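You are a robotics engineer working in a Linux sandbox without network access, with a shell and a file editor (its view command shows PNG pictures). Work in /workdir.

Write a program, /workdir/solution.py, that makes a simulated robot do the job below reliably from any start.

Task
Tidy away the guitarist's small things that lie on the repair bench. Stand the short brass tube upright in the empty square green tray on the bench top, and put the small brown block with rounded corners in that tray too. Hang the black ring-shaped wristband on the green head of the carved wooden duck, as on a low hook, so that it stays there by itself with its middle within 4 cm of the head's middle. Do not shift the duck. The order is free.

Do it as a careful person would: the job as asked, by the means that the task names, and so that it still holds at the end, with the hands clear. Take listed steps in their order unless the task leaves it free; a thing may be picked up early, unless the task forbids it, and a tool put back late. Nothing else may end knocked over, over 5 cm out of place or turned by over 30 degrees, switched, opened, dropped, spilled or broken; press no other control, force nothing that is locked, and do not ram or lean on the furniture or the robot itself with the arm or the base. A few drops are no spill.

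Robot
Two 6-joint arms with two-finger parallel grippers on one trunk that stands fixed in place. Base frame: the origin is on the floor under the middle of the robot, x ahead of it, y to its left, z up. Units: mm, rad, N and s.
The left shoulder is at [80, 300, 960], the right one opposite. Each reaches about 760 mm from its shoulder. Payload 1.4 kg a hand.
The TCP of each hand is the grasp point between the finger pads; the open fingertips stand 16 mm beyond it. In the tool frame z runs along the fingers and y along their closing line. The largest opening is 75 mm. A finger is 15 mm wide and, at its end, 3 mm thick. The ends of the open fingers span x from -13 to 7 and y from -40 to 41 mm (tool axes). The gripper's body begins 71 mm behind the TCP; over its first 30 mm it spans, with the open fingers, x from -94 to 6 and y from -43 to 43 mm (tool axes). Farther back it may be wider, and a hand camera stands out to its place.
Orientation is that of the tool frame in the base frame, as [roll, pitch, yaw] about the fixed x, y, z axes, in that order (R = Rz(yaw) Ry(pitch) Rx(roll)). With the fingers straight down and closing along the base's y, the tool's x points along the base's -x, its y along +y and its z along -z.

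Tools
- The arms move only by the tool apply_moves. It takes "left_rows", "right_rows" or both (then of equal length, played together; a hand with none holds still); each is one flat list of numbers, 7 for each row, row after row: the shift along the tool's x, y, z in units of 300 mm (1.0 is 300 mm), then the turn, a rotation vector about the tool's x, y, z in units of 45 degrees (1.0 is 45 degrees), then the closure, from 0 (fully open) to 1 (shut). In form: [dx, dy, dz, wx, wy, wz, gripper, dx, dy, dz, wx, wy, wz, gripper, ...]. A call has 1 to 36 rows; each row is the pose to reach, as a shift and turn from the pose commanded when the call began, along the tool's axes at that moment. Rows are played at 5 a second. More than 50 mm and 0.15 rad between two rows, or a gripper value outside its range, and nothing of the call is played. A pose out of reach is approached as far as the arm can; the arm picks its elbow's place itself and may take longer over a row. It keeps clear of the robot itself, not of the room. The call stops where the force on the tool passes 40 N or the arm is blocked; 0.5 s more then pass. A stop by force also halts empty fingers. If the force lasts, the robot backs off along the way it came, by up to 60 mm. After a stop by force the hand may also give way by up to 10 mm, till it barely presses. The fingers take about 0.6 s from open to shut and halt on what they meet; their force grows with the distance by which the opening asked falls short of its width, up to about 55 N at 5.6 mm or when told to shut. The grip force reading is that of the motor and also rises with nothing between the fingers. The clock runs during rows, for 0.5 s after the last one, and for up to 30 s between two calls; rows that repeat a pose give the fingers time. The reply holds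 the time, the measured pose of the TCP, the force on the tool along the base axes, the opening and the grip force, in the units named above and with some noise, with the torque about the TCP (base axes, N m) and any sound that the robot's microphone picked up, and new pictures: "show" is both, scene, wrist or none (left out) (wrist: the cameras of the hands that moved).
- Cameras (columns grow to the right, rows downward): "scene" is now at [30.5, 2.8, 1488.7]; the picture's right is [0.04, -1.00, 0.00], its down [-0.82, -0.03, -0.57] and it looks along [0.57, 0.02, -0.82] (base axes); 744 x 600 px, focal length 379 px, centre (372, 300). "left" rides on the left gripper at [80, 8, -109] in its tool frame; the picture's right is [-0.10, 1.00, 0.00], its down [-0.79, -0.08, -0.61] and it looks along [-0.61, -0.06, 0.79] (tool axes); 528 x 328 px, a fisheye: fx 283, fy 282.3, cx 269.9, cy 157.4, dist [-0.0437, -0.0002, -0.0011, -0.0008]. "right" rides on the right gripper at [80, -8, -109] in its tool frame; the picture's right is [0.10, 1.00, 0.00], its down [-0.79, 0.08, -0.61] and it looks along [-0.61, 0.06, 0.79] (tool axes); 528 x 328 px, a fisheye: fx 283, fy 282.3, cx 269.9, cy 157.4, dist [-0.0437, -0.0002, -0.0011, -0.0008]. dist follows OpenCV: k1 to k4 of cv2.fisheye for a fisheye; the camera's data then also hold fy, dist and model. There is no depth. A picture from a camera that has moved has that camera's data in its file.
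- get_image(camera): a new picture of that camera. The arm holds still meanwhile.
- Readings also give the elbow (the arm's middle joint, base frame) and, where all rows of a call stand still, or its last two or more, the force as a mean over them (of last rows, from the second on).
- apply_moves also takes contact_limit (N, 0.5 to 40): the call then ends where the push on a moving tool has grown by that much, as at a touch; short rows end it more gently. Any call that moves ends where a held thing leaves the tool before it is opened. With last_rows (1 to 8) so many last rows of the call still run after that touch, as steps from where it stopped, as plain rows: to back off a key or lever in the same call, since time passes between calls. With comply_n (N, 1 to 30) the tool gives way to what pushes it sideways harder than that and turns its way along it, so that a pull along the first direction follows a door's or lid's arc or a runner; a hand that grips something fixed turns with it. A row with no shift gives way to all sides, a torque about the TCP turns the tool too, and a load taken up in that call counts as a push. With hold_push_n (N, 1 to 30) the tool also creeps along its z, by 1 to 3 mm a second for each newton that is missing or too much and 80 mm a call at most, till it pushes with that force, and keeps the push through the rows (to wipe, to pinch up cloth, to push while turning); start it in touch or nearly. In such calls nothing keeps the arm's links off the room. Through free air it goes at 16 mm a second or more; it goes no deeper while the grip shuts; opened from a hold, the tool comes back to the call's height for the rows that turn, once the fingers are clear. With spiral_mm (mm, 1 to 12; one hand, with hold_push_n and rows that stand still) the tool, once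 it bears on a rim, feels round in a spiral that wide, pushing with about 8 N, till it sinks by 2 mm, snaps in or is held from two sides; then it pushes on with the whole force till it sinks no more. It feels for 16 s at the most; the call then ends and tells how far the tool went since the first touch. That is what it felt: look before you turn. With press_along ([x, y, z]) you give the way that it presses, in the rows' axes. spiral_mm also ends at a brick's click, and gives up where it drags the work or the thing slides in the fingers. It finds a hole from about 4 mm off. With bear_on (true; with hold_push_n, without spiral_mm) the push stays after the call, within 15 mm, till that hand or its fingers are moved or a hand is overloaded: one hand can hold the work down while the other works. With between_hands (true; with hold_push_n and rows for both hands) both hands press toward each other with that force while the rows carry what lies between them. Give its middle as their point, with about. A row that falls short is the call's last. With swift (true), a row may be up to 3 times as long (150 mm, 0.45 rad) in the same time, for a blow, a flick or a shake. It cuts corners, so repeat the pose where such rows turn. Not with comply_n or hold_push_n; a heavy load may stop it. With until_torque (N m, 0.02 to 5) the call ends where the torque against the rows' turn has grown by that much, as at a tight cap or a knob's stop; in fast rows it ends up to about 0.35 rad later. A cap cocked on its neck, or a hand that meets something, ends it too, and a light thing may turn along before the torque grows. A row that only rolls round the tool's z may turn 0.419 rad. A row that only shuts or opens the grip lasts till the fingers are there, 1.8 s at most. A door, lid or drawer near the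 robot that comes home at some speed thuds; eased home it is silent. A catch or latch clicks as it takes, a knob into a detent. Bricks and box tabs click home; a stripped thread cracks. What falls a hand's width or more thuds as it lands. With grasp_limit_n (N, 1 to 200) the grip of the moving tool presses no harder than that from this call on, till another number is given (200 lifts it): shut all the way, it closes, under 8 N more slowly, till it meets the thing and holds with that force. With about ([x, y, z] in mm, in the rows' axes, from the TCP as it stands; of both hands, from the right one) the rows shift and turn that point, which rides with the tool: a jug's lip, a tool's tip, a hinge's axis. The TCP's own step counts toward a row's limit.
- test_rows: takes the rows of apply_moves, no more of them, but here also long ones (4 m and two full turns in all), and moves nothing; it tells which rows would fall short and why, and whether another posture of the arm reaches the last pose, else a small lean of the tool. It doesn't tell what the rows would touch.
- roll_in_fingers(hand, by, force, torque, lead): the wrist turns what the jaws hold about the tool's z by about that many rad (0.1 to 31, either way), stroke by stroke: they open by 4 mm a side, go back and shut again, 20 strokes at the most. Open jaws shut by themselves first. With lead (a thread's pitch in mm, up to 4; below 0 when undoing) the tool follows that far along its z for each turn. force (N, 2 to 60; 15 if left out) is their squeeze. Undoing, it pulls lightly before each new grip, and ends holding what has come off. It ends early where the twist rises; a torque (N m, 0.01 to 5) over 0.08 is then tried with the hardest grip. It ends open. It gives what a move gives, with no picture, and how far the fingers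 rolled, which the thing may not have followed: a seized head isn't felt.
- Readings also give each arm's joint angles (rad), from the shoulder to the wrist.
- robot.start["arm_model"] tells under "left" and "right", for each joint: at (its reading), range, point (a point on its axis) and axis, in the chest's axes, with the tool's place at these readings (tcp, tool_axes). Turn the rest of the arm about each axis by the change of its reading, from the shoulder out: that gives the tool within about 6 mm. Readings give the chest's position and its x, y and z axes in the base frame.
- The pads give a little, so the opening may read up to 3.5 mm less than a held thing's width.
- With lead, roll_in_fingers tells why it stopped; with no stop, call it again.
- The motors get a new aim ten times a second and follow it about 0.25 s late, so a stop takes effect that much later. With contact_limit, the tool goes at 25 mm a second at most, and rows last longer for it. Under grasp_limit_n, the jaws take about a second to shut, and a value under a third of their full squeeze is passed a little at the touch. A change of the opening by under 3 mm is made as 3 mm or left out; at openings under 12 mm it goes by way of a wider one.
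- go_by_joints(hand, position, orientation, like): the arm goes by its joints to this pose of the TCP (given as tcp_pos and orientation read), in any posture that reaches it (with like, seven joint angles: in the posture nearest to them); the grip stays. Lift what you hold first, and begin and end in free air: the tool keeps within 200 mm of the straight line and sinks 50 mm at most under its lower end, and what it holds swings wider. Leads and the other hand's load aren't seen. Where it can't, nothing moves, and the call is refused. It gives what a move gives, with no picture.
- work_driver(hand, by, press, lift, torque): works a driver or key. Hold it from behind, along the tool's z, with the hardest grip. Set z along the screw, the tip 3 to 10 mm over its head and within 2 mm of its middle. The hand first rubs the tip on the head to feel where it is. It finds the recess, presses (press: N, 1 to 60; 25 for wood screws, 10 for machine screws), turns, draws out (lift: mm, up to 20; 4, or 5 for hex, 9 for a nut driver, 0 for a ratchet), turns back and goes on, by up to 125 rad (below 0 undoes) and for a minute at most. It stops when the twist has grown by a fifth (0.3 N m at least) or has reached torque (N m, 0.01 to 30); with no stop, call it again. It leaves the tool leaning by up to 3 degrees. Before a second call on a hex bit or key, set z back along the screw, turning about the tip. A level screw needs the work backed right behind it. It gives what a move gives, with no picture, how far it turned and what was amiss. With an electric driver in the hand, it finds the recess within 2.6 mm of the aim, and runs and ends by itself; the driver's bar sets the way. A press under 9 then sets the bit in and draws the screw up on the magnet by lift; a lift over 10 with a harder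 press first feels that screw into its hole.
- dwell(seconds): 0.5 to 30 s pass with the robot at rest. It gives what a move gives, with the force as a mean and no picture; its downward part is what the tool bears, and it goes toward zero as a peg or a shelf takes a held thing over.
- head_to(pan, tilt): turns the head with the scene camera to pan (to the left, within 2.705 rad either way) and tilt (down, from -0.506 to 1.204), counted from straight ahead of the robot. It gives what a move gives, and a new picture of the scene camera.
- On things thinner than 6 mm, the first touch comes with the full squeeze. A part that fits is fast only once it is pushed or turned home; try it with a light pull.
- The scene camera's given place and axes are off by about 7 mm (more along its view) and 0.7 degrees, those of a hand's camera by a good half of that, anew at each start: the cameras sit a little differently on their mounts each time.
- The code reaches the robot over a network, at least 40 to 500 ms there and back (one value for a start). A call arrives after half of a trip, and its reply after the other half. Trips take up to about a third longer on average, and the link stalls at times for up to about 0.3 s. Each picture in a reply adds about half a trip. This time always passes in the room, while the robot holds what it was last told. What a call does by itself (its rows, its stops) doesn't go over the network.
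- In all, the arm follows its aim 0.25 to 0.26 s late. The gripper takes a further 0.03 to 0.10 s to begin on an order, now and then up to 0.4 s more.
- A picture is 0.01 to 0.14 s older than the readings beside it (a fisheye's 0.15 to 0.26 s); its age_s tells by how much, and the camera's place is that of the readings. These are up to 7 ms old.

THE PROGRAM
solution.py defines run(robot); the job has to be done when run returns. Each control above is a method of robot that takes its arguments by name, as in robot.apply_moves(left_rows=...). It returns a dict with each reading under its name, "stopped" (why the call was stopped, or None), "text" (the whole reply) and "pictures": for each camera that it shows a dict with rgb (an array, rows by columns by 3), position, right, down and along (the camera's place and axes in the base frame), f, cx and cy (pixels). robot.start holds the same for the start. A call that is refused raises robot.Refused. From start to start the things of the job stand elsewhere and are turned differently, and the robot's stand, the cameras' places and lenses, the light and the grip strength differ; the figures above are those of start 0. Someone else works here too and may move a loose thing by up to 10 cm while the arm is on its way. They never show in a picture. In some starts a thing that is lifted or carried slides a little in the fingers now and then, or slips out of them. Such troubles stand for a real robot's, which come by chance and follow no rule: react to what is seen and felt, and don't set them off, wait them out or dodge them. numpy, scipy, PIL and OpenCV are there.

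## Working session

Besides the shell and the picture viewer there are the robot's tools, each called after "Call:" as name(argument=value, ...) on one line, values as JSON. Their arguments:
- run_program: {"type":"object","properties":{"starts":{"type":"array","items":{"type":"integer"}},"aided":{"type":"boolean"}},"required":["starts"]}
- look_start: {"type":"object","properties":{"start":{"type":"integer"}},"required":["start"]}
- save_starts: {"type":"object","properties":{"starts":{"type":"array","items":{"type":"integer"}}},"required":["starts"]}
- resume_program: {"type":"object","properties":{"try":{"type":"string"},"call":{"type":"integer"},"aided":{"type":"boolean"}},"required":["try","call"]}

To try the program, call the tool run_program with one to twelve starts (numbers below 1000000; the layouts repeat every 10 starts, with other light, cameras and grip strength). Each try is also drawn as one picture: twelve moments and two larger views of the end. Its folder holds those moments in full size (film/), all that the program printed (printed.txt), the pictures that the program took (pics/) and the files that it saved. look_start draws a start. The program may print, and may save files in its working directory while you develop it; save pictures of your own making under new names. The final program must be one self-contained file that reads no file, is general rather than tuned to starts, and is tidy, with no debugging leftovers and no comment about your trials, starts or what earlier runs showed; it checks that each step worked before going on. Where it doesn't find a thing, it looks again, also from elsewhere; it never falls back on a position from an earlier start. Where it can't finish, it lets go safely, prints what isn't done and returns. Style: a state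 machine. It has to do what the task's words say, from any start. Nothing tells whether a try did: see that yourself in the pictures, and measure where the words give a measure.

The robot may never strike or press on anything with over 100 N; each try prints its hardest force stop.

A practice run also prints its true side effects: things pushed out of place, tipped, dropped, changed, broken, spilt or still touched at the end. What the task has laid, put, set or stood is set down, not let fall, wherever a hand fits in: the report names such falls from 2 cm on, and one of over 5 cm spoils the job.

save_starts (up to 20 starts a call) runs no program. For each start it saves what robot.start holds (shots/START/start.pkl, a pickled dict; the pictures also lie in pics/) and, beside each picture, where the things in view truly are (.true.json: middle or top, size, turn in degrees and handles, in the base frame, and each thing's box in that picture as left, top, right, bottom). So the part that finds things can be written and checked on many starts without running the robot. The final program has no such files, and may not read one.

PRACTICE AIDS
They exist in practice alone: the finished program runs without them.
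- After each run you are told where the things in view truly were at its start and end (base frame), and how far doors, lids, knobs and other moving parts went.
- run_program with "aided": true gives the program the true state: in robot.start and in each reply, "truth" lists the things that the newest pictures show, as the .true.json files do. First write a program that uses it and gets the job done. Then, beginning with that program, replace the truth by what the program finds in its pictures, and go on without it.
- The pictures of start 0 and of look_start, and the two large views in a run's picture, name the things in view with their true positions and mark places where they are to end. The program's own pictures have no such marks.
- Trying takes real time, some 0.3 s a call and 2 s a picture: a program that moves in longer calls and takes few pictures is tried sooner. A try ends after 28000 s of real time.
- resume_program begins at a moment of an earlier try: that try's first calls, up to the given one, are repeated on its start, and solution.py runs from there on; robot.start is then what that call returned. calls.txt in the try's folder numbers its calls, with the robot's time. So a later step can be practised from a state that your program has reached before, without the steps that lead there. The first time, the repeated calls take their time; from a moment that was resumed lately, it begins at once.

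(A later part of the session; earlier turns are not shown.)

Call:
run_program(starts=[40,42,45,49], aided=true)

```text
start 40: the program ran to its end; ended at 316 s after 150 calls; force stops 0; side effects: good tray was pushed out of place; picture: runs/027_start40/film.png
truly, at the start (base frame, mm): brass slide middle [654.0, -57.0, 880.0], turned -162.0 degrees; green tested tray top [620.0, -270.0, 853.0], turned 0.0 degrees; felt waxing block middle [452.0, -204.0, 865.0], turned 136.0 degrees; wristband middle [580.0, -40.0, 857.0], turned 0.0 degrees; carved duck middle [563.0, 150.0, 918.0], turned 0.0 degrees; green tested tray middle [620.0, -270.0, 875.0], turned 0.0 degrees; red instrument lead plug middle [710.0, 298.0, 857.0], turned 0.0 degrees; guitar lead far plug middle [555.0, 578.0, 857.0], turned -1.0 degrees; rechargeable battery middle [734.0, -236.0, 859.0], turned 99.0 degrees; fuzz pedal foot button middle [748.0, -350.0, 897.0], slid to -0.0 (shut 0.0, open 3.0); red instrument lead far plug middle [750.0, 288.0, 857.0], turned 0.0 degrees; rechargeable battery middle [734.0, -188.0, 859.0], turned 94.0 degrees; nine volt battery middle [734.0, -140.0, 859.0], turned 89.0 degrees; red instrument lead middle [730.0, 124.0, 854.0]; blue instrument lead plug middle [785.0, 298.0, 857.0], turned 0.0 degrees; fuzz pedal middle [790.0, -350.0, 870.0], turned -90.0 degrees
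truly, at the end (base frame, mm): brass slide middle [589.0, -364.0, 884.0], turned -178.0 degrees; green tested tray top [620.0, -357.0, 853.0], turned 15.0 degrees; felt waxing block middle [635.0, -333.0, 869.0], turned -131.0 degrees; wristband middle [512.0, 154.0, 953.0], turned 18.0 degrees; carved duck middle [563.0, 150.0, 918.0], turned 0.0 degrees; guitar lead far plug middle [555.0, 578.0, 857.0], turned -1.0 degrees; green tested tray middle [620.0, -357.0, 875.0], turned 15.0 degrees
truly, parts that move: fuzz pedal foot button slides from 0 (shut) to 3 (open) mm: -0 at the start, -0 to -0 on the way, -0 at the end; fuzz pedal fuzz knob turns from 0 (shut) to 270 (open) degrees: 135 at the start, 135 to 135 on the way, 135 at the end; fuzz pedal level knob turns from 0 (shut) to 270 (open) degrees: 135 at the start, 135 to 135 on the way, 135 at the end; battery tester test button slides from 0 (shut) to 3 (open) mm: -0 at the start, -0 to -0 on the way, -0 at the end
approach: the block is not where it was
approach: the block is not where it was
carry: the block slipped out of the fingers
carry: the block is not where it was
Done.

start 42: the program ran to its end; ended at 353 s after 183 calls; force stops 0; side effects: slide tipped; good tray was pushed out of place; picture: runs/027_start42/film.png
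truly, at the start (base frame, mm): brass slide middle [654.0, -26.0, 880.0], turned -165.0 degrees; green tested tray top [620.0, -220.0, 853.0], turned 0.0 degrees; felt waxing block middle [444.0, -71.0, 865.0], turned 57.0 degrees; wristband middle [580.0, 10.0, 857.0], turned 0.0 degrees; carved duck middle [563.0, 200.0, 918.0], turned 0.0 degrees; green tested tray middle [620.0, -220.0, 875.0], turned 0.0 degrees; red instrument lead plug middle [710.0, 348.0, 857.0], turned 0.0 degrees; fuzz pedal foot button middle [748.0, -300.0, 897.0], slid to -0.0 (shut 0.0, open 3.0); red instrument lead far plug middle [750.0, 338.0, 857.0], turned 0.0 degrees; rechargeable battery middle [734.0, -186.0, 859.0], turned 99.0 degrees; red instrument lead middle [730.0, 174.0, 854.0]; guitar lead far plug middle [555.0, 628.0, 857.0], turned -1.0 degrees; rechargeable battery middle [734.0, -138.0, 859.0], turned 94.0 degrees; blue instrument lead plug middle [785.0, 348.0, 857.0], turned 0.0 degrees; fuzz pedal middle [790.0, -300.0, 870.0], turned -90.0 degrees; nine volt battery middle [734.0, -90.0, 859.0], turned 89.0 degrees
truly, at the end (base frame, mm): brass slide middle [470.0, -272.0, 862.0], turned -175.0 degrees; green tested tray top [651.0, -280.0, 853.0], turned 6.0 degrees; felt waxing block middle [670.0, -279.0, 869.0], turned 4.0 degrees; wristband middle [512.0, 203.0, 953.0], turned 12.0 degrees; carved duck middle [563.0, 201.0, 918.0], turned -2.0 degrees; green tested tray middle [651.0, -280.0, 875.0], turned 6.0 degrees; fuzz pedal foot button middle [748.0, -300.0, 897.0], slid to -0.0 (shut 0.0, open 3.0); fuzz pedal level knob middle [802.0, -326.0, 899.0], turned to 135.0 degrees (shut 0.0, open 270.0); rechargeable battery middle [737.0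, -187.0, 859.0], turned 99.0 degrees; fuzz pedal middle [790.0, -300.0, 870.0], turned -90.0 degrees; fuzz pedal fuzz knob middle [802.0, -274.0, 899.0], turned to 135.0 degrees (shut 0.0, open 270.0); rechargeable battery middle [734.0, -138.0, 859.0], turned 94.0 degrees; nine volt battery middle [734.0, -90.0, 859.0], turned 89.0 degrees; label roll middle [760.0, -590.0, 868.0], turned 0.0 degrees; guitar lead far plug middle [555.0, 628.0, 857.0], turned -1.0 degrees; nine volt battery middle [734.0, -43.0, 859.0], turned 84.0 degrees
truly, parts that move: fuzz pedal foot button slides from 0 (shut) to 3 (open) mm: -0 at the start, -0 to -0 on the way, -0 at the end; fuzz pedal fuzz knob turns from 0 (shut) to 270 (open) degrees: 135 at the start, 135 to 135 on the way, 135 at the end; battery tester test button slides from 0 (shut) to 3 (open) mm: -0 at the start, -0 to -0 on the way, -0 at the end; fuzz pedal level knob turns from 0 (shut) to 270 (open) degrees: 135 at the start, 135 to 135 on the way, 135 at the end
carry: the tray is not where it was
lift: the tube slipped out of the fingers
carry: the tube slipped out of the fingers
approach: the right hand does not get to its place
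survey: there is no free way for the right hand
survey: there is no free way for the right hand
survey: there is no free way for the right hand
survey: there is no free way for the right hand
survey: there is no free way for the right hand
survey: there is no free way for the right hand
survey: there is no free way for the right hand
survey: there is no free way for the right hand
survey: there is no free way for the right hand
survey: there is no free way for the right hand
survey: there is no free way for the right hand
survey: there is no free way for the right hand
survey: there is no free way for the right hand
survey: there is no free way for the right hand
survey: there is no free way for the right hand
survey: there is no free way for the right hand
survey: there is no free way for the right hand
abandon: the right hand does not get to its place
abandon: the right hand does not get to its place
abandon: the right hand does not get to its place
Not done: the tube does not stand in the tray

start 45: the program ran to its end; ended at 596 s after 228 calls; force stops 0; side effects: none; picture: runs/027_start45/film.png
truly, at the start (base frame, mm): brass slide middle [459.0, -4.0, 880.0], turned 153.0 degrees; green tested tray top [570.0, -220.0, 853.0], turned 0.0 degrees; felt waxing block middle [426.0, -170.0, 865.0], turned -98.0 degrees; wristband middle [530.0, 10.0, 857.0], turned 0.0 degrees; carved duck middle [513.0, 200.0, 918.0], turned 0.0 degrees; green tested tray middle [570.0, -220.0, 875.0], turned 0.0 degrees; red instrument lead plug middle [660.0, 348.0, 857.0], turned 0.0 degrees; fuzz pedal foot button middle [698.0, -300.0, 897.0], slid to -0.0 (shut 0.0, open 3.0); red instrument lead far plug middle [700.0, 338.0, 857.0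], turned 0.0 degrees; rechargeable battery middle [684.0, -186.0, 859.0], turned 99.0 degrees; red instrument lead middle [680.0, 174.0, 854.0]; rechargeable battery middle [684.0, -138.0, 859.0], turned 94.0 degrees; blue instrument lead plug middle [735.0, 348.0, 857.0], turned 0.0 degrees; fuzz pedal middle [740.0, -300.0, 870.0], turned -90.0 degrees; guitar lead far plug middle [505.0, 628.0, 857.0], turned -1.0 degrees; fuzz pedal level knob middle [752.0, -326.0, 899.0], turned to 135.0 degrees (shut 0.0, open 270.0)
truly, at the end (base frame, mm): brass slide middle [571.0, -252.0, 884.0], turned -1.0 degrees; green tested tray top [570.0, -220.0, 853.0], turned 0.0 degrees; felt waxing block middle [600.0, -220.0, 869.0], turned -81.0 degrees; wristband middle [462.0, 203.0, 954.0], turned 17.0 degrees; carved duck middle [513.0, 201.0, 918.0], turned -2.0 degrees; guitar lead far plug middle [505.0, 628.0, 857.0], turned -1.0 degrees; green tested tray middle [570.0, -220.0, 875.0], turned 0.0 degrees; red instrument lead plug middle [660.0, 348.0, 857.0], turned 0.0 degrees; fuzz pedal foot button middle [698.0, -300.0, 897.0], slid to -0.0 (shut 0.0, open 3.0); red instrument lead far plug middle [700.0, 338.0, 857.0], turned 0.0 degrees
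truly, parts that move: fuzz pedal foot button slides from 0 (shut) to 3 (open) mm: -0 at the start, -0 to -0 on the way, -0 at the end; fuzz pedal level knob turns from 0 (shut) to 270 (open) degrees: 135 at the start, 135 to 135 on the way, 135 at the end; fuzz pedal fuzz knob turns from 0 (shut) to 270 (open) degrees: 135 at the start, 135 to 135 on the way, 135 at the end; battery tester test button slides from 0 (shut) to 3 (open) mm: -0 at the start, -0 to -0 on the way, -0 at the end
carry: the block slipped out of the fingers
carry: the tube slipped out of the fingers
approach: there is no free way for the right hand
Done.

start 49: the program ran to its end; ended at 283 s after 116 calls; force stops 0; side effects: none; picture: runs/027_start49/film.png
truly, at the start (base frame, mm): brass slide middle [516.0, -40.0, 880.0], turned 178.0 degrees; green tested tray top [620.0, -220.0, 853.0], turned 0.0 degrees; felt waxing block middle [458.0, -152.0, 865.0], turned 175.0 degrees; wristband middle [580.0, 10.0, 857.0], turned 0.0 degrees; carved duck middle [563.0, 200.0, 918.0], turned 0.0 degrees; green tested tray middle [620.0, -220.0, 875.0], turned 0.0 degrees; red instrument lead plug middle [710.0, 348.0, 857.0], turned 0.0 degrees; fuzz pedal foot button middle [748.0, -300.0, 897.0], slid to -0.0 (shut 0.0, open 3.0); rechargeable battery middle [734.0, -186.0, 859.0], turned 99.0 degrees; red instrument lead far plug middle [750.0, 338.0, 857.0], turned 0.0 degrees; red instrument lead middle [730.0, 174.0, 854.0]; guitar lead far plug middle [555.0, 628.0, 857.0], turned -1.0 degrees; rechargeable battery middle [734.0, -138.0, 859.0], turned 94.0 degrees; blue instrument lead plug middle [785.0, 348.0, 857.0], turned 0.0 degrees; fuzz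 pedal middle [790.0, -300.0, 870.0], turned -90.0 degrees; nine volt battery middle [734.0, -90.0, 859.0], turned 89.0 degrees
truly, at the end (base frame, mm): brass slide middle [631.0, -214.0, 884.0], turned 133.0 degrees; green tested tray top [620.0, -220.0, 853.0], turned 0.0 degrees; felt waxing block middle [604.0, -189.0, 869.0], turned -156.0 degrees; wristband middle [513.0, 203.0, 953.0], turned 19.0 degrees; carved duck middle [563.0, 200.0, 918.0], turned 0.0 degrees; guitar lead far plug middle [555.0, 628.0, 857.0], turned -1.0 degrees; green tested tray middle [620.0, -220.0, 875.0], turned 0.0 degrees; red instrument lead plug middle [710.0, 348.0, 857.0], turned 0.0 degrees
truly, parts that move: fuzz pedal foot button slides from 0 (shut) to 3 (open) mm: -0 at the start, -0 to -0 on the way, -0 at the end; fuzz pedal fuzz knob turns from 0 (shut) to 270 (open) degrees: 135 at the start, 135 to 135 on the way, 135 at the end; fuzz pedal level knob turns from 0 (shut) to 270 (open) degrees: 135 at the start, 135 to 135 on the way, 135 at the end; battery tester test button slides from 0 (shut) to 3 (open) mm: -0 at the start, -0 to -0 on the way, -0 at the end
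carry: the block slipped out of the fingers
carry: the tube slipped out of the fingers
Done.
```

```bash
cd /workdir && ls && ls runs | tail -8 && wc -l src/*
```

```text
log.txt
moves.txt
pics
runs
shots
solution.py
src
start0
w
025_start35
026_start41
026_start44
026_start46
027_start40
027_start42
027_start45
027_start49
  112 src/a_geom.py
  112 src/b_shapes.py
  261 src/c_vision.py
  207 src/d_arm.py
  135 src/e_bench.py
  204 src/f_plan.py
  311 src/g_job.py
 1342 total
```

```bash
cd /workdir && cat src/a_geom.py src/b_shapes.py
```

```text
import cv2
import numpy as np
from scipy.ndimage import maximum_filter1d
from scipy.spatial import ConvexHull
from scipy.spatial.transform import Rotation

BENCH = 850.0
UP = np.array([0.0, 0.0, 1.0])
DEG = np.pi / 180
NOTHING = np.empty((0, 3))
DESTINATION = {"block": "tray", "tube": "tray", "band": "duck"}


# ---------------------------------------------------------------- geometry

def turn(vector):
    return Rotation.from_rotvec(vector).as_matrix()


def turn_vector(matrix):
    return Rotation.from_matrix(matrix).as_rotvec()


def orthonormal(axes):
    return Rotation.from_matrix(np.transpose(axes)).as_matrix()


def yawed(angle):
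    return turn(np.multiply.outer(angle, UP))


def length(vectors):
    return np.linalg.norm(vectors, axis=-1)


def unit(vectors):
    return vectors / np.maximum(length(vectors), 1e-9)[..., None]


def ramp(value, low, high):
    return np.clip((value - low) / (high - low), 0, 1)


def grid(*axes):
    return np.stack(np.meshgrid(*axes, indexing="ij"), -1).reshape(-1, len(axes)).astype(float)


def circle(radius, z, count=32):
    angle = np.arange(count) * 2 * np.pi / count
    return np.c_[radius * np.cos(angle), radius * np.sin(angle), np.full(count, float(z))]


def cylinder(radius, low, high, count=32):
    return np.r_[circle(radius, low, count), circle(radius, high, count)]


def ellipsoid(radii, count=24):
    levels = np.linspace(-np.pi / 2, np.pi / 2, count // 2 + 1)
    return np.concatenate([circle(np.cos(a), np.sin(a), count) for a in levels]) * radii


def rounded_box(low, high, radii):
    corners = grid(*zip(np.add(low, radii), np.subtract(high, radii)))
    return (corners[:, None] + ellipsoid(radii, 12)).reshape(-1, 3)


class Pose:
    def __init__(self, position, axes=np.eye(3)):
        self.p, self.R = np.array(position, float), np.array(axes, float)

    def __call__(self, points):
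        return np.asarray(points) @ self.R.T + self.p

    def __matmul__(self, other):
        return Pose(self(other.p), self.R @ other.R)

    def inverse(self):
        return Pose(-self.p @ self.R, self.R.T)

    def shifted(self, shift):
        return Pose(self.p + shift, self.R)

    def turned(self, vector):
        return Pose(self.p, turn(vector) @ self.R)

    def toward(self, other, share):
        return self.shifted(share * (other.p - self.p)).turned(share * turn_vector(other.R @ self.R.T))

    def gap(self, other):
        """Distance and angle to another pose."""
        return length(other.p - self.p), length(turn_vector(other.R @ self.R.T))


ORIGIN = Pose(np.zeros(3))


class Solid:
    """The convex hull of some points."""

    def __init__(self, points):
        planes = np.unique(ConvexHull(points).equations.round(3), axis=0)
        self.normals, self.offsets = planes[:, :3], planes[:, 3]

    def distance(self, points):
        return (points @ self.normals.T + self.offsets).max(-1)

    def hides(self, eye, points, margin):
        eye = eye[..., None, :]
        slope = (points - eye) @ self.normals.T + 1e-9
        cut = (margin - eye @ self.normals.T - self.offsets) / slope
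        enters = np.where(slope < 0, cut, 0).max(-1)
        return enters < np.where(slope > 0, cut, 1).min(-1, initial=1)


# ---------------------------------------------------------------- shapes

class Part:
    """A convex piece of one colour. Its outline counts only where it lies within the parts
    `within` and outside the parts `without`. A hole has the colour outside it. A part with a
    `face` shows only while the face's cosines to the vertical and to the camera pass `least`."""

    def __init__(self, colour, points, hole=False, within=(), without=(), face=None, least=None):
        self.colour, self.points = colour, np.asarray(points, float)
        self.hole, self.within, self.without, self.face, self.least = hole, within, without, face, least

    def shows(self, pose, eye):
        directions = np.array([UP, unit(eye - pose(self.points.mean(0)))])
        return self.face is None or (directions @ pose.R @ self.face > self.least).all()


class Shape:
    """A thing's parts (for outlines), probes (colour, points, weight; for coarse searches),
    solids (for hiding and clearance), rests (height of its origin, axes, yaws to try) and covers
    (which hide its own probes)."""

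    def __init__(self, parts, probes=(), solids=(), rests=(), covers=()):
        self.parts, self.probes, self.rests = parts, probes, rests
        self.solids, self.covers = list(map(Solid, solids)), list(map(Solid, covers))
        self.corners = np.concatenate(solids) if solids else None


def solid_probes(colour, points, margin=8.0):
    points = points[np.linspace(0, len(points) - 1, 23).astype(int)]
    middle = (points.min(0) + points.max(0)) / 2
    spokes = points - middle
    return [(colour, middle + np.r_[spokes * 0.75, spokes[::3] * 0.3], 1.0),
            (colour, points + margin * unit(spokes), -0.8)]


def rest(height, tip=(0, 0, 0), span=1, step=20):
    return height, turn(np.multiply(tip, DEG)), np.arange(0, span, step) * DEG


TUBE_RADIUS, TUBE_BORE, TUBE_LENGTH = 12.5, 9.7, 60.0
BLOCK_SIZE = np.array([50.0, 35.0, 30.0])
BAND_RADIUS, BAND_BORE, BAND_WIDTH = 33.9, 31.7, 14.0
BAND_MIDDLE, BAND_PINCH, TUBE_HOLD = 32.5, 4.0, 12.0
TRAY_INNER, TRAY_HEIGHT, TRAY_FLOOR = 60.0, 50.0, 3.0
HEAD_RADII, HEAD_HEIGHT = np.array([28.7, 19.2, 21.8]), 115.3

TUBE_SKIN = cylinder(TUBE_RADIUS, -TUBE_LENGTH / 2, TUBE_LENGTH / 2)
TUBE_ENDS = [Part(colour, circle(radius, end * TUBE_LENGTH / 2), colour == "brass", [0], [], end * UP, 0.25)
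             for colour, radius in (("brass", TUBE_RADIUS + 0.3), ("black", TUBE_BORE)) for end in (1, -1)]
BLOCK_SKIN = rounded_box([-25, -17.5, -8.6], [25, 17.5, 15], [5.8, 5.8, 5.8])
FELT_SKIN = grid([-25, 25], [-17.5, 17.5], [-15, -8.6])
TRAY_SKIN = np.r_[rounded_box([-65.6, -65.6, 23], [65.6, 65.6, 23], [7.4, 7.4, 0]),
                  rounded_box([-63.2, -63.2, -25], [63.2, 63.2, -25], [7.4, 7.4, 0])]
TRAY_WALLS = [grid([TRAY_INNER + 1, 65], [-65, 65], [-25, 25]) @ yawed(a * DEG) for a in (0, 90, 180, 270)]
BAND_WALL = grid([BAND_BORE, BAND_RADIUS], [-8.8, 8.8], [-BAND_WIDTH / 2, BAND_WIDTH / 2])
HEAD_SKIN = ellipsoid(HEAD_RADII)
NECK_SKIN = cylinder(14.4, -50, -10, 16) + [3.6, 0, 0]
BILL_SKIN = np.r_[grid([-26], [-9.7, 9.7], [-8.5, -0.7]), grid([-61], [-9, 9], [-14.6, -12.5])]
BODY_SKIN = np.r_[grid([-28], [-15, 15], [-95, -65]), grid([15, 100], [-45, 45], [-100, -65]),
                  grid([5, 100], [-20, 20], [-HEAD_HEIGHT, -45]), grid([163], [-9, 9], [-42, -30])]

SHAPES = {
    "tray": Shape([Part("green", TRAY_SKIN)], solid_probes("green", TRAY_SKIN, 20), TRAY_WALLS,
                  [rest(TRAY_HEIGHT / 2, span=90, step=15)]),
    "duck": Shape(
        [Part("green", HEAD_SKIN, without=[1, 2]), Part("green", NECK_SKIN, without=[0, 2]),
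         Part("ochre", BILL_SKIN, without=[0])],
        solid_probes("green", HEAD_SKIN) + [("ochre", grid([-56, -46, -36], [-4, 4], [-8]), 0.7),
                                            ("reddish", grid([50, 75, 100], [-20, 0, 20], [-65]), 0.5)],
        [ellipsoid(HEAD_RADII, 12), NECK_SKIN, BILL_SKIN, BODY_SKIN], [rest(HEAD_HEIGHT, span=360)]),
    "band": Shape(
        [Part("black", cylinder(BAND_RADIUS, -BAND_WIDTH / 2, BAND_WIDTH / 2, 48)),
         Part("black", circle(BAND_BORE, BAND_WIDTH / 2, 48), hole=True, within=[2]),
         Part("black", circle(BAND_BORE, -BAND_WIDTH / 2, 48), hole=True, within=[1])],
        [("black", circle(BAND_BORE + 1, 0, 24), 1.0),
         ("black", np.r_[circle(48, 0, 16), circle(8, 0, 8)], -0.8)],
        [BAND_WALL @ yawed(a * DEG) for a in range(0, 360, 30)], [rest(BAND_WIDTH / 2)]),
    "block": Shape(
        [Part("brown", BLOCK_SKIN, without=[1]),
         Part("brown", FELT_SKIN, hole=True, within=[0], face=-UP, least=(-2, 0))],
        solid_probes("reddish", BLOCK_SKIN) + [("vivid", grid([-15, 0, 15], [-9, 0, 9], [-17]), -0.8)],
        [grid(*np.outer(BLOCK_SIZE, np.linspace(-0.5, 0.5, 3)))],
        [rest(15, span=180), rest(17.5, (90, 0, 0), 360), rest(25, (0, 90, 0), 360), rest(15, (180, 0, 0), 180)],
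        [FELT_SKIN]),
    "tube": Shape([Part("brass", TUBE_SKIN, without=[1, 2])] + TUBE_ENDS, solid_probes("golden", TUBE_SKIN),
                  [np.concatenate([circle(TUBE_RADIUS, z, 12) for z in np.linspace(-0.5, 0.5, 4) * TUBE_LENGTH])],
                  [rest(TUBE_LENGTH / 2), rest(TUBE_RADIUS, (0, 90, 0), 180, 15)]),
}

OPEN = 75.0
USUAL_UP = np.array([-np.sin(35 * DEG), 0, -np.cos(35 * DEG)])
FINGER_TIP = np.array([[5.5, 0, 16], [5.5, 2.6, 16], [-5.3, 0, 16.3], [-16.5, 0, 4],
                       [-34.4, 0, -24.6], [8.4, 8.1, -24.6]])
FINGER = np.r_[FINGER_TIP, [[8.4, 22, -55], [8.4, 22, -70], [8.4, 0, -70], [-60, 0, -70]]]
PALM = grid([-94, 10], [-68, 68], [-57, -110])
FINGER_SOLID, PALM_SOLID = Solid(FINGER), Solid(PALM)
FINGER_EDGES = np.concatenate([np.linspace(*ends) for ends in (
    ([6, 0, 16], [8, 0, -55], 8), ([6, 3, 16], [8, 8, -20], 5), ([8, 10, -27], [8, 22, -55], 4),
    ([-6, 0, 16], [-18, 0, 3], 3), ([-6, 3, 16], [-18, 6, 3], 3), ([-23, 0, -5], [-55, 0, -55], 5),
    ([-23, 8, -5], [-55, 20, -55], 5))])
HAND_BODY = np.r_[grid([-94, -60, -26, 8], np.linspace(-60, 60, 5), [-60]), grid([-94, 8], [-60, 0, 60], [-100]),
                  grid([30, 55], [0], [-116]), ellipsoid([15, 23, 15], 8)[7:-7] + [86, 0, -116],
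                  np.concatenate([circle(35, z, 6) for z in (-140, -190, -240)]) - [44, 0, 0]]


def finger_poses(opening):
    return [Pose([0, side * opening / 2, 0], np.diag([1, side, 1])) for side in (1, -1)]


OPEN_TIPS = Shape([Part("grey", pose(FINGER_TIP)) for pose in finger_poses(OPEN)])
```

```bash
cd /workdir && cat src/c_vision.py
```

```text
# ---------------------------------------------------------------- vision

# How the tones (light, warm, yellow) change from the surroundings into each colour.
CONTRASTS = {"green": (-1.2, -5, 1), "ochre": (0.5, 1, 2.5), "brass": (0.3, -1, 4), "brown": (-2, 5, -2),
             "black": (-1.5, 0, 0), "grey": (-2, 0, 0)}


def enclosed(points, polygon):
    """Which image points lie within a convex polygon."""
    edges = np.roll(polygon, -1, 0) - polygon
    spokes = points[:, None] - polygon
    sides = edges[:, 0] * spokes[..., 1] - edges[:, 1] * spokes[..., 0]
    return (sides >= 0).all(1) | (sides <= 0).all(1)


def sample(image, pixels):
    flat = pixels.reshape(-1, 2).astype(np.float32)
    padded = np.resize(flat, (len(flat) // 1024 + 1, 1024, 2))
    values = cv2.remap(image, padded, None, cv2.INTER_LINEAR).reshape(-1, *image.shape[2:])
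    return values[:len(flat)].reshape(*pixels.shape[:-1], *image.shape[2:])


def spread_of(distance, degrees):
    """The expected errors of a pose, along and about the three axes."""
    return np.repeat([distance, degrees * DEG], 3)


def camera_pose(picture):
    return Pose(picture["position"], orthonormal([picture["right"], picture["down"], picture["along"]]))


class Match:
    """A shape's pose in a picture, how well its visible outline lies on edges of its colour,
    and the share of the outline that is visible."""

    def __init__(self, pose, quality, visible):
        self.pose, self.quality, self.visible = pose, quality, visible


class View:
    """One picture with its camera, and how strongly each pixel has each thing's colour."""

    def __init__(self, picture, camera):
        self.camera = camera
        self.focal = np.array([picture["f"], picture.get("fy", picture["f"])])
        self.centre = np.array([picture["cx"], picture["cy"]]) - 0.5
        self.fisheye = picture.get("dist")
        rgb = picture["rgb"].astype(np.float32)
        self.light = 330 * (rgb / 255) ** 1.5
        self.tones = self.balanced(rgb)
        self.colours = self.classify()
        self.inside = np.ones(rgb.shape[:2], np.float32)
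        self.uncovered = self.inside.copy()
        self.screens = []

    def project(self, points, camera=None):
        local = (camera or self.camera).inverse()(points)
        if self.fisheye is None:
            return local[..., :2] / np.maximum(local[..., 2:], 1) * self.focal + self.centre
        angle = np.minimum(np.arctan2(length(local[..., :2]), local[..., 2]), 1.6)
        radius = angle * np.polyval([*self.fisheye[::-1], 1], angle ** 2)
        return unit(local[..., :2]) * radius[..., None] * self.focal + self.centre

    def balanced(self, rgb):
        """Each pixel's tones, counted from the bench's wood, which takes out light and cast."""
        smooth = cv2.GaussianBlur(rgb, (0, 0), 0.6) + 6
        red, green, blue = np.log(smooth).transpose(2, 0, 1)
        tones = np.dstack([np.log(smooth.mean(2)), red - green, green - blue])
        wood = sample(tones, self.project(grid(np.arange(430, 760, 6), np.arange(-400, 400, 6), [BENCH])))
        wood = wood[(abs(wood[:, 1] - 0.3) < 0.25) & (abs(wood[:, 2] - 0.45) < 0.35)]
        if len(wood) > 20:
            wood = np.median(wood[wood[:, 0] >= np.median(wood[:, 0])], axis=0)
        else:
            wood = np.array([5.0, 0.23, 0.38], np.float32)
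        return tones - wood

    def classify(self):
        """Outlines go by loose colours, which hold in shade and gloss; searches go by the strict
        ones, golden and reddish."""
        light, warm, yellow = self.tones.transpose(2, 0, 1)
        brown = ramp(-light, 0.05, 0.25) * ramp(warm, -0.25, -0.1) * ramp(-abs(yellow - 0.05), -0.55, -0.35)
        reddish = brown * ramp(warm - yellow, 0.03, 0.16) * ramp(warm, -0.05, 0.05)
        golden = ramp(yellow - 0.6 * warm + 0.2 * light, 0.07, 0.16) * ramp(warm, -0.25, -0.17)
        return {
            "green": ramp(-warm, 0.03, 0.18) * ramp(yellow - warm, 0, 0.15),
            "ochre": ramp(yellow, 0.15, 0.4) * ramp(warm, -0.1, 0) * ramp(light, -1.2, -0.8),
            "brass": ramp(yellow, 0.05, 0.2),
            "golden": np.maximum(ramp(yellow, 0.6, 0.85), golden),
            "brown": brown,
            "reddish": reddish,
            "wood": ramp(-length(self.tones * [0.4, 1, 0.7]), -0.25, -0.12),
            "vivid": np.maximum(reddish, ramp(yellow + 0.35 * light, -0.14, -0.06)),
            "black": ramp(-light, 0.5, 1.2),
            "grey": ramp(-light, 0.3, 0.9),
        }

    def add_fingers(self, tool, opening):
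        """Fingers hide what is behind them, and nothing black shows in front of them."""
        self.screens.append((PALM_SOLID, self.camera.inverse() @ tool))
        for pose in finger_poses(opening):
            self.screens.append((FINGER_SOLID, self.camera.inverse() @ tool @ pose))
            corners = cv2.convexHull(self.project((tool @ pose)(FINGER)).round().astype(np.int32))
            cv2.fillConvexPoly(self.uncovered, corners, 0)
            cv2.polylines(self.uncovered, [corners], True, 0, 4)
        self.colours["black"] *= self.uncovered

    def hidden(self, points, camera, others):
        screens = [(solid, camera @ pose) for solid, pose in self.screens]
        screens += [(solid, pose) for shape, pose in others for solid in shape.solids]
        hidden = np.zeros(len(points), bool)
        for solid, pose in screens:
            hidden |= solid.hides(pose.inverse()(camera.p), pose.inverse()(points), 1.0)
        return hidden

    def probe(self, shape, eye, pixels, hidden=lambda points: False):
        """How well those probes that nothing hides meet their colours. The eye is in the shape's
        frame, and `pixels` takes points from there into the picture."""
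        score = 0
        for colour, points, weight in shape.probes:
            seen = np.ones(len(points), bool) ^ hidden(points)
            for cover in shape.covers:
                seen = seen & ~cover.hides(eye, points, 1.0)
            shares = seen / np.maximum(seen.sum(-1, keepdims=True), 1)
            score = score + weight * (sample(self.colours[colour], pixels(points)) * shares).sum(-1)
        return score

    def likeness(self, shape, pose, others):
        return self.probe(shape, pose.inverse()(self.camera.p), lambda points: self.project(pose(points)),
                          lambda points: self.hidden(pose(points), self.camera, others))

    def aim(self, placed):
        """Turns the camera to where the probes of the placed shapes meet their colours best."""
        swing = np.arange(-13, 13.1, 0.65)
        swings = grid(swing, swing, np.linspace(-6, 6, 5)) * DEG
        turns, scores = turn(swings), np.zeros(len(swings))
        for shape, pose in placed:
            local = self.camera.inverse() @ pose
            scores += self.probe(shape, local.inverse().p,
                                 lambda points: self.project(self.camera(local(points) @ turns)))
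        self.camera = self.camera @ ORIGIN.turned(swings[scores.argmax()])

    def spots(self, shape, positions, rotations, others, count):
        """The positions, well apart, where the shape's probes meet their colours best."""
        colour, points, _ = shape.probes[0]
        placed = positions[:, None] + points[::4] @ rotations[0].T
        met = sample(cv2.dilate(self.colours[colour], np.ones((5, 5))), self.project(placed)) > 0.3
        met[met] = ~self.hidden(placed[met], self.camera, others)
        positions = positions[met.mean(1) > 0.15]
        if not len(positions):
            return
        scores = np.max([self.probe(shape, (self.camera.p - positions) @ R,
                                    lambda points: self.project(positions[:, None] + points @ R.T))
                         for R in rotations], axis=0)
        enough = max(0.1, 0.4 * scores.max())
        for _ in range(count):
            if scores.max() < enough:
                return
            spot = positions[scores.argmax()]
            scores[length(positions - spot) < 20] = 0
            yield spot

    def outline(self, shape, pose, camera):
        """For each part: colour, points on its outline, and normals that leave the colour."""
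        pixels = [self.project(pose(part.points), camera) for part in shape.parts]
        orders = [cv2.convexHull(each.astype(np.float32), returnPoints=False).ravel() for each in pixels]
        polygons = [each[order] for each, order in zip(pixels, orders)]
        showing = [part.shows(pose, camera.p) for part in shape.parts]
        for index in np.flatnonzero(showing):
            part, order, polygon = shape.parts[index], orders[index], polygons[index]
            edges = np.roll(polygon, -1, 0) - polygon
            lengths = length(edges) + 1e-9
            ends = np.cumsum(lengths)
            count = int(np.clip(ends[-1] / 2.5, 16, 150))
            along = (np.arange(count) + 0.5) / count * ends[-1]
            edge = np.searchsorted(ends, along)
            left = ((ends[edge] - along) / lengths[edge])[:, None]
            corners = part.points[order]
            points = corners[edge] * left + np.roll(corners, -1, 0)[edge] * (1 - left)
            at = polygon[edge] + edges[edge] * (1 - left)
            normals = unit(edges[edge][:, ::-1] * [1, -1])
            normals *= np.sign(((at - polygon.mean(0)) * normals).sum()) * (-1 if part.hole else 1)
            keep = np.ones(count, bool)
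            for other in part.within:
                keep &= enclosed(at, polygons[other])
            for other in part.without:
                keep &= ~(enclosed(at, polygons[other]) & showing[other])
            if keep.any():
                yield part.colour, points[keep], normals[keep]

    def edges(self, colour, at, normals, reach):
        """Along each normal: where the colour ends, how clearly, and whether that is in view."""
        steps = np.arange(-round(2 * reach) - 6, round(2 * reach) + 7) / 2
        pixels = at[:, None] + steps[:, None] * normals[:, None]
        coloured = cv2.blur(sample(self.colours[colour], pixels), (3, 1))
        profile = cv2.blur(sample(self.tones, pixels) @ CONTRASTS[colour], (3, 1))
        free = sample(self.uncovered if colour == "black" else self.inside, pixels)
        free = cv2.erode(free, np.ones((1, 9)))[:, 4:-4] > 0.99
        strength = coloured[:, :-8] * ramp(profile[:, :-8] - profile[:, 8:], 0.2, 1) * free
        light = sample(self.light, pixels)
        contrast = length(light[:, 2:-6] - light[:, 6:-2])
        steps = steps[4:-4]
        best = (strength * (contrast + 5) * np.exp(-0.5 * (steps / reach) ** 2)).argmax(1)
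        weight = (strength > 0.02) * contrast ** 3 * (abs(steps - steps[best, None]) < 1.6) + 1e-9
        offset = (weight * steps).sum(1) / weight.sum(1)
        return offset, strength[np.arange(len(at)), best], free[:, len(steps) // 2]

    def trace(self, shape, pose, camera, others, reach):
        """Rows of outline point, normal, edge pixel and strength, and the match they make."""
        rows = []
        for colour, points, normals in self.outline(shape, pose, camera):
            at = self.project(pose(points), camera)
            offset, strength, free = self.edges(colour, at, normals, reach)
            rows.append(np.c_[points, normals, at + offset[:, None] * normals, strength, offset, free])
        rows = np.concatenate(rows)
        seen = (rows[:, 9] > 0) & ~self.hidden(pose(rows[:, :3]), camera, others)
        blur = max(1.5, self.focal[0] / length(pose.p - camera.p))
        facing = np.c_[np.ones(len(rows)), (rows[:, 3:5] @ circle(1, 0, 12)[:6, :2].T) ** 4][seen]
        support = (rows[seen, 7] * np.exp(-0.5 * (rows[seen, 8] / blur) ** 2)) @ facing / (facing.sum(0) + 1.5)
        quality = (support[0] + support.min()) / 2
        return rows[seen, :8], Match(pose, quality, seen.mean())

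    def fit(self, camera, items, camera_spread=np.zeros(6), others=(), rounds=6):
        """Moves the items (shape, pose, spread) and the camera till outlines lie on edges. Gives
        camera and matches."""
        spread = np.concatenate([camera_spread] + [each for _, _, each in items])
        free = np.flatnonzero(spread)
        starts = [camera] + [pose for _, pose, _ in items]
        change = np.zeros(len(spread))

        def poses(change):
            steps = (change * spread).reshape(-1, 2, 3)
            return [pose.shifted(shift).turned(angle) for pose, (shift, angle) in zip(starts, steps)]

        def traces(reaches):
            camera, *moved = poses(change)
            placed = [(item[0], pose) for item, pose in zip(items, moved)]
            return [self.trace(*each, camera, placed[:i] + placed[i + 1:] + list(others), reaches[i])
                    for i, each in enumerate(placed)]

        def misses(change, tables):
            camera, *moved = poses(change)
            return np.concatenate([((self.project(pose(rows[:, :3]), camera) - rows[:, 5:7]) * rows[:, 3:5]).sum(1)
                                   for pose, rows in zip(moved, tables)])

        doubts = np.array([(each[0] + camera_spread[0]) / length(pose.p - camera.p) for _, pose, each in items])
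        for reaches in np.geomspace(np.clip(1.2 * self.focal[0] * (doubts + camera_spread[3]), 4, 24), 2, rounds):
            tables = [rows for rows, _ in traces(reaches)]
            reach = np.repeat(reaches, [len(rows) for rows in tables])
            strength = np.concatenate(tables)[:, 7]
            miss = misses(change, tables)
            slope = np.array([misses(change + step, tables) - miss
                              for step in 1e-3 * np.eye(len(change))[free]]) * 1e3
            for _ in range(2):
                weight = strength / (1 + (miss / (0.4 * reach)) ** 2) / (0.6 * reach) ** 2
                step = np.linalg.solve((slope * weight) @ slope.T + np.eye(len(free)),
                                       slope @ (weight * miss) + change[free])
                change[free] -= step
                miss = miss - step @ slope
        return poses(change)[0], [match for _, match in traces(reaches)]
```

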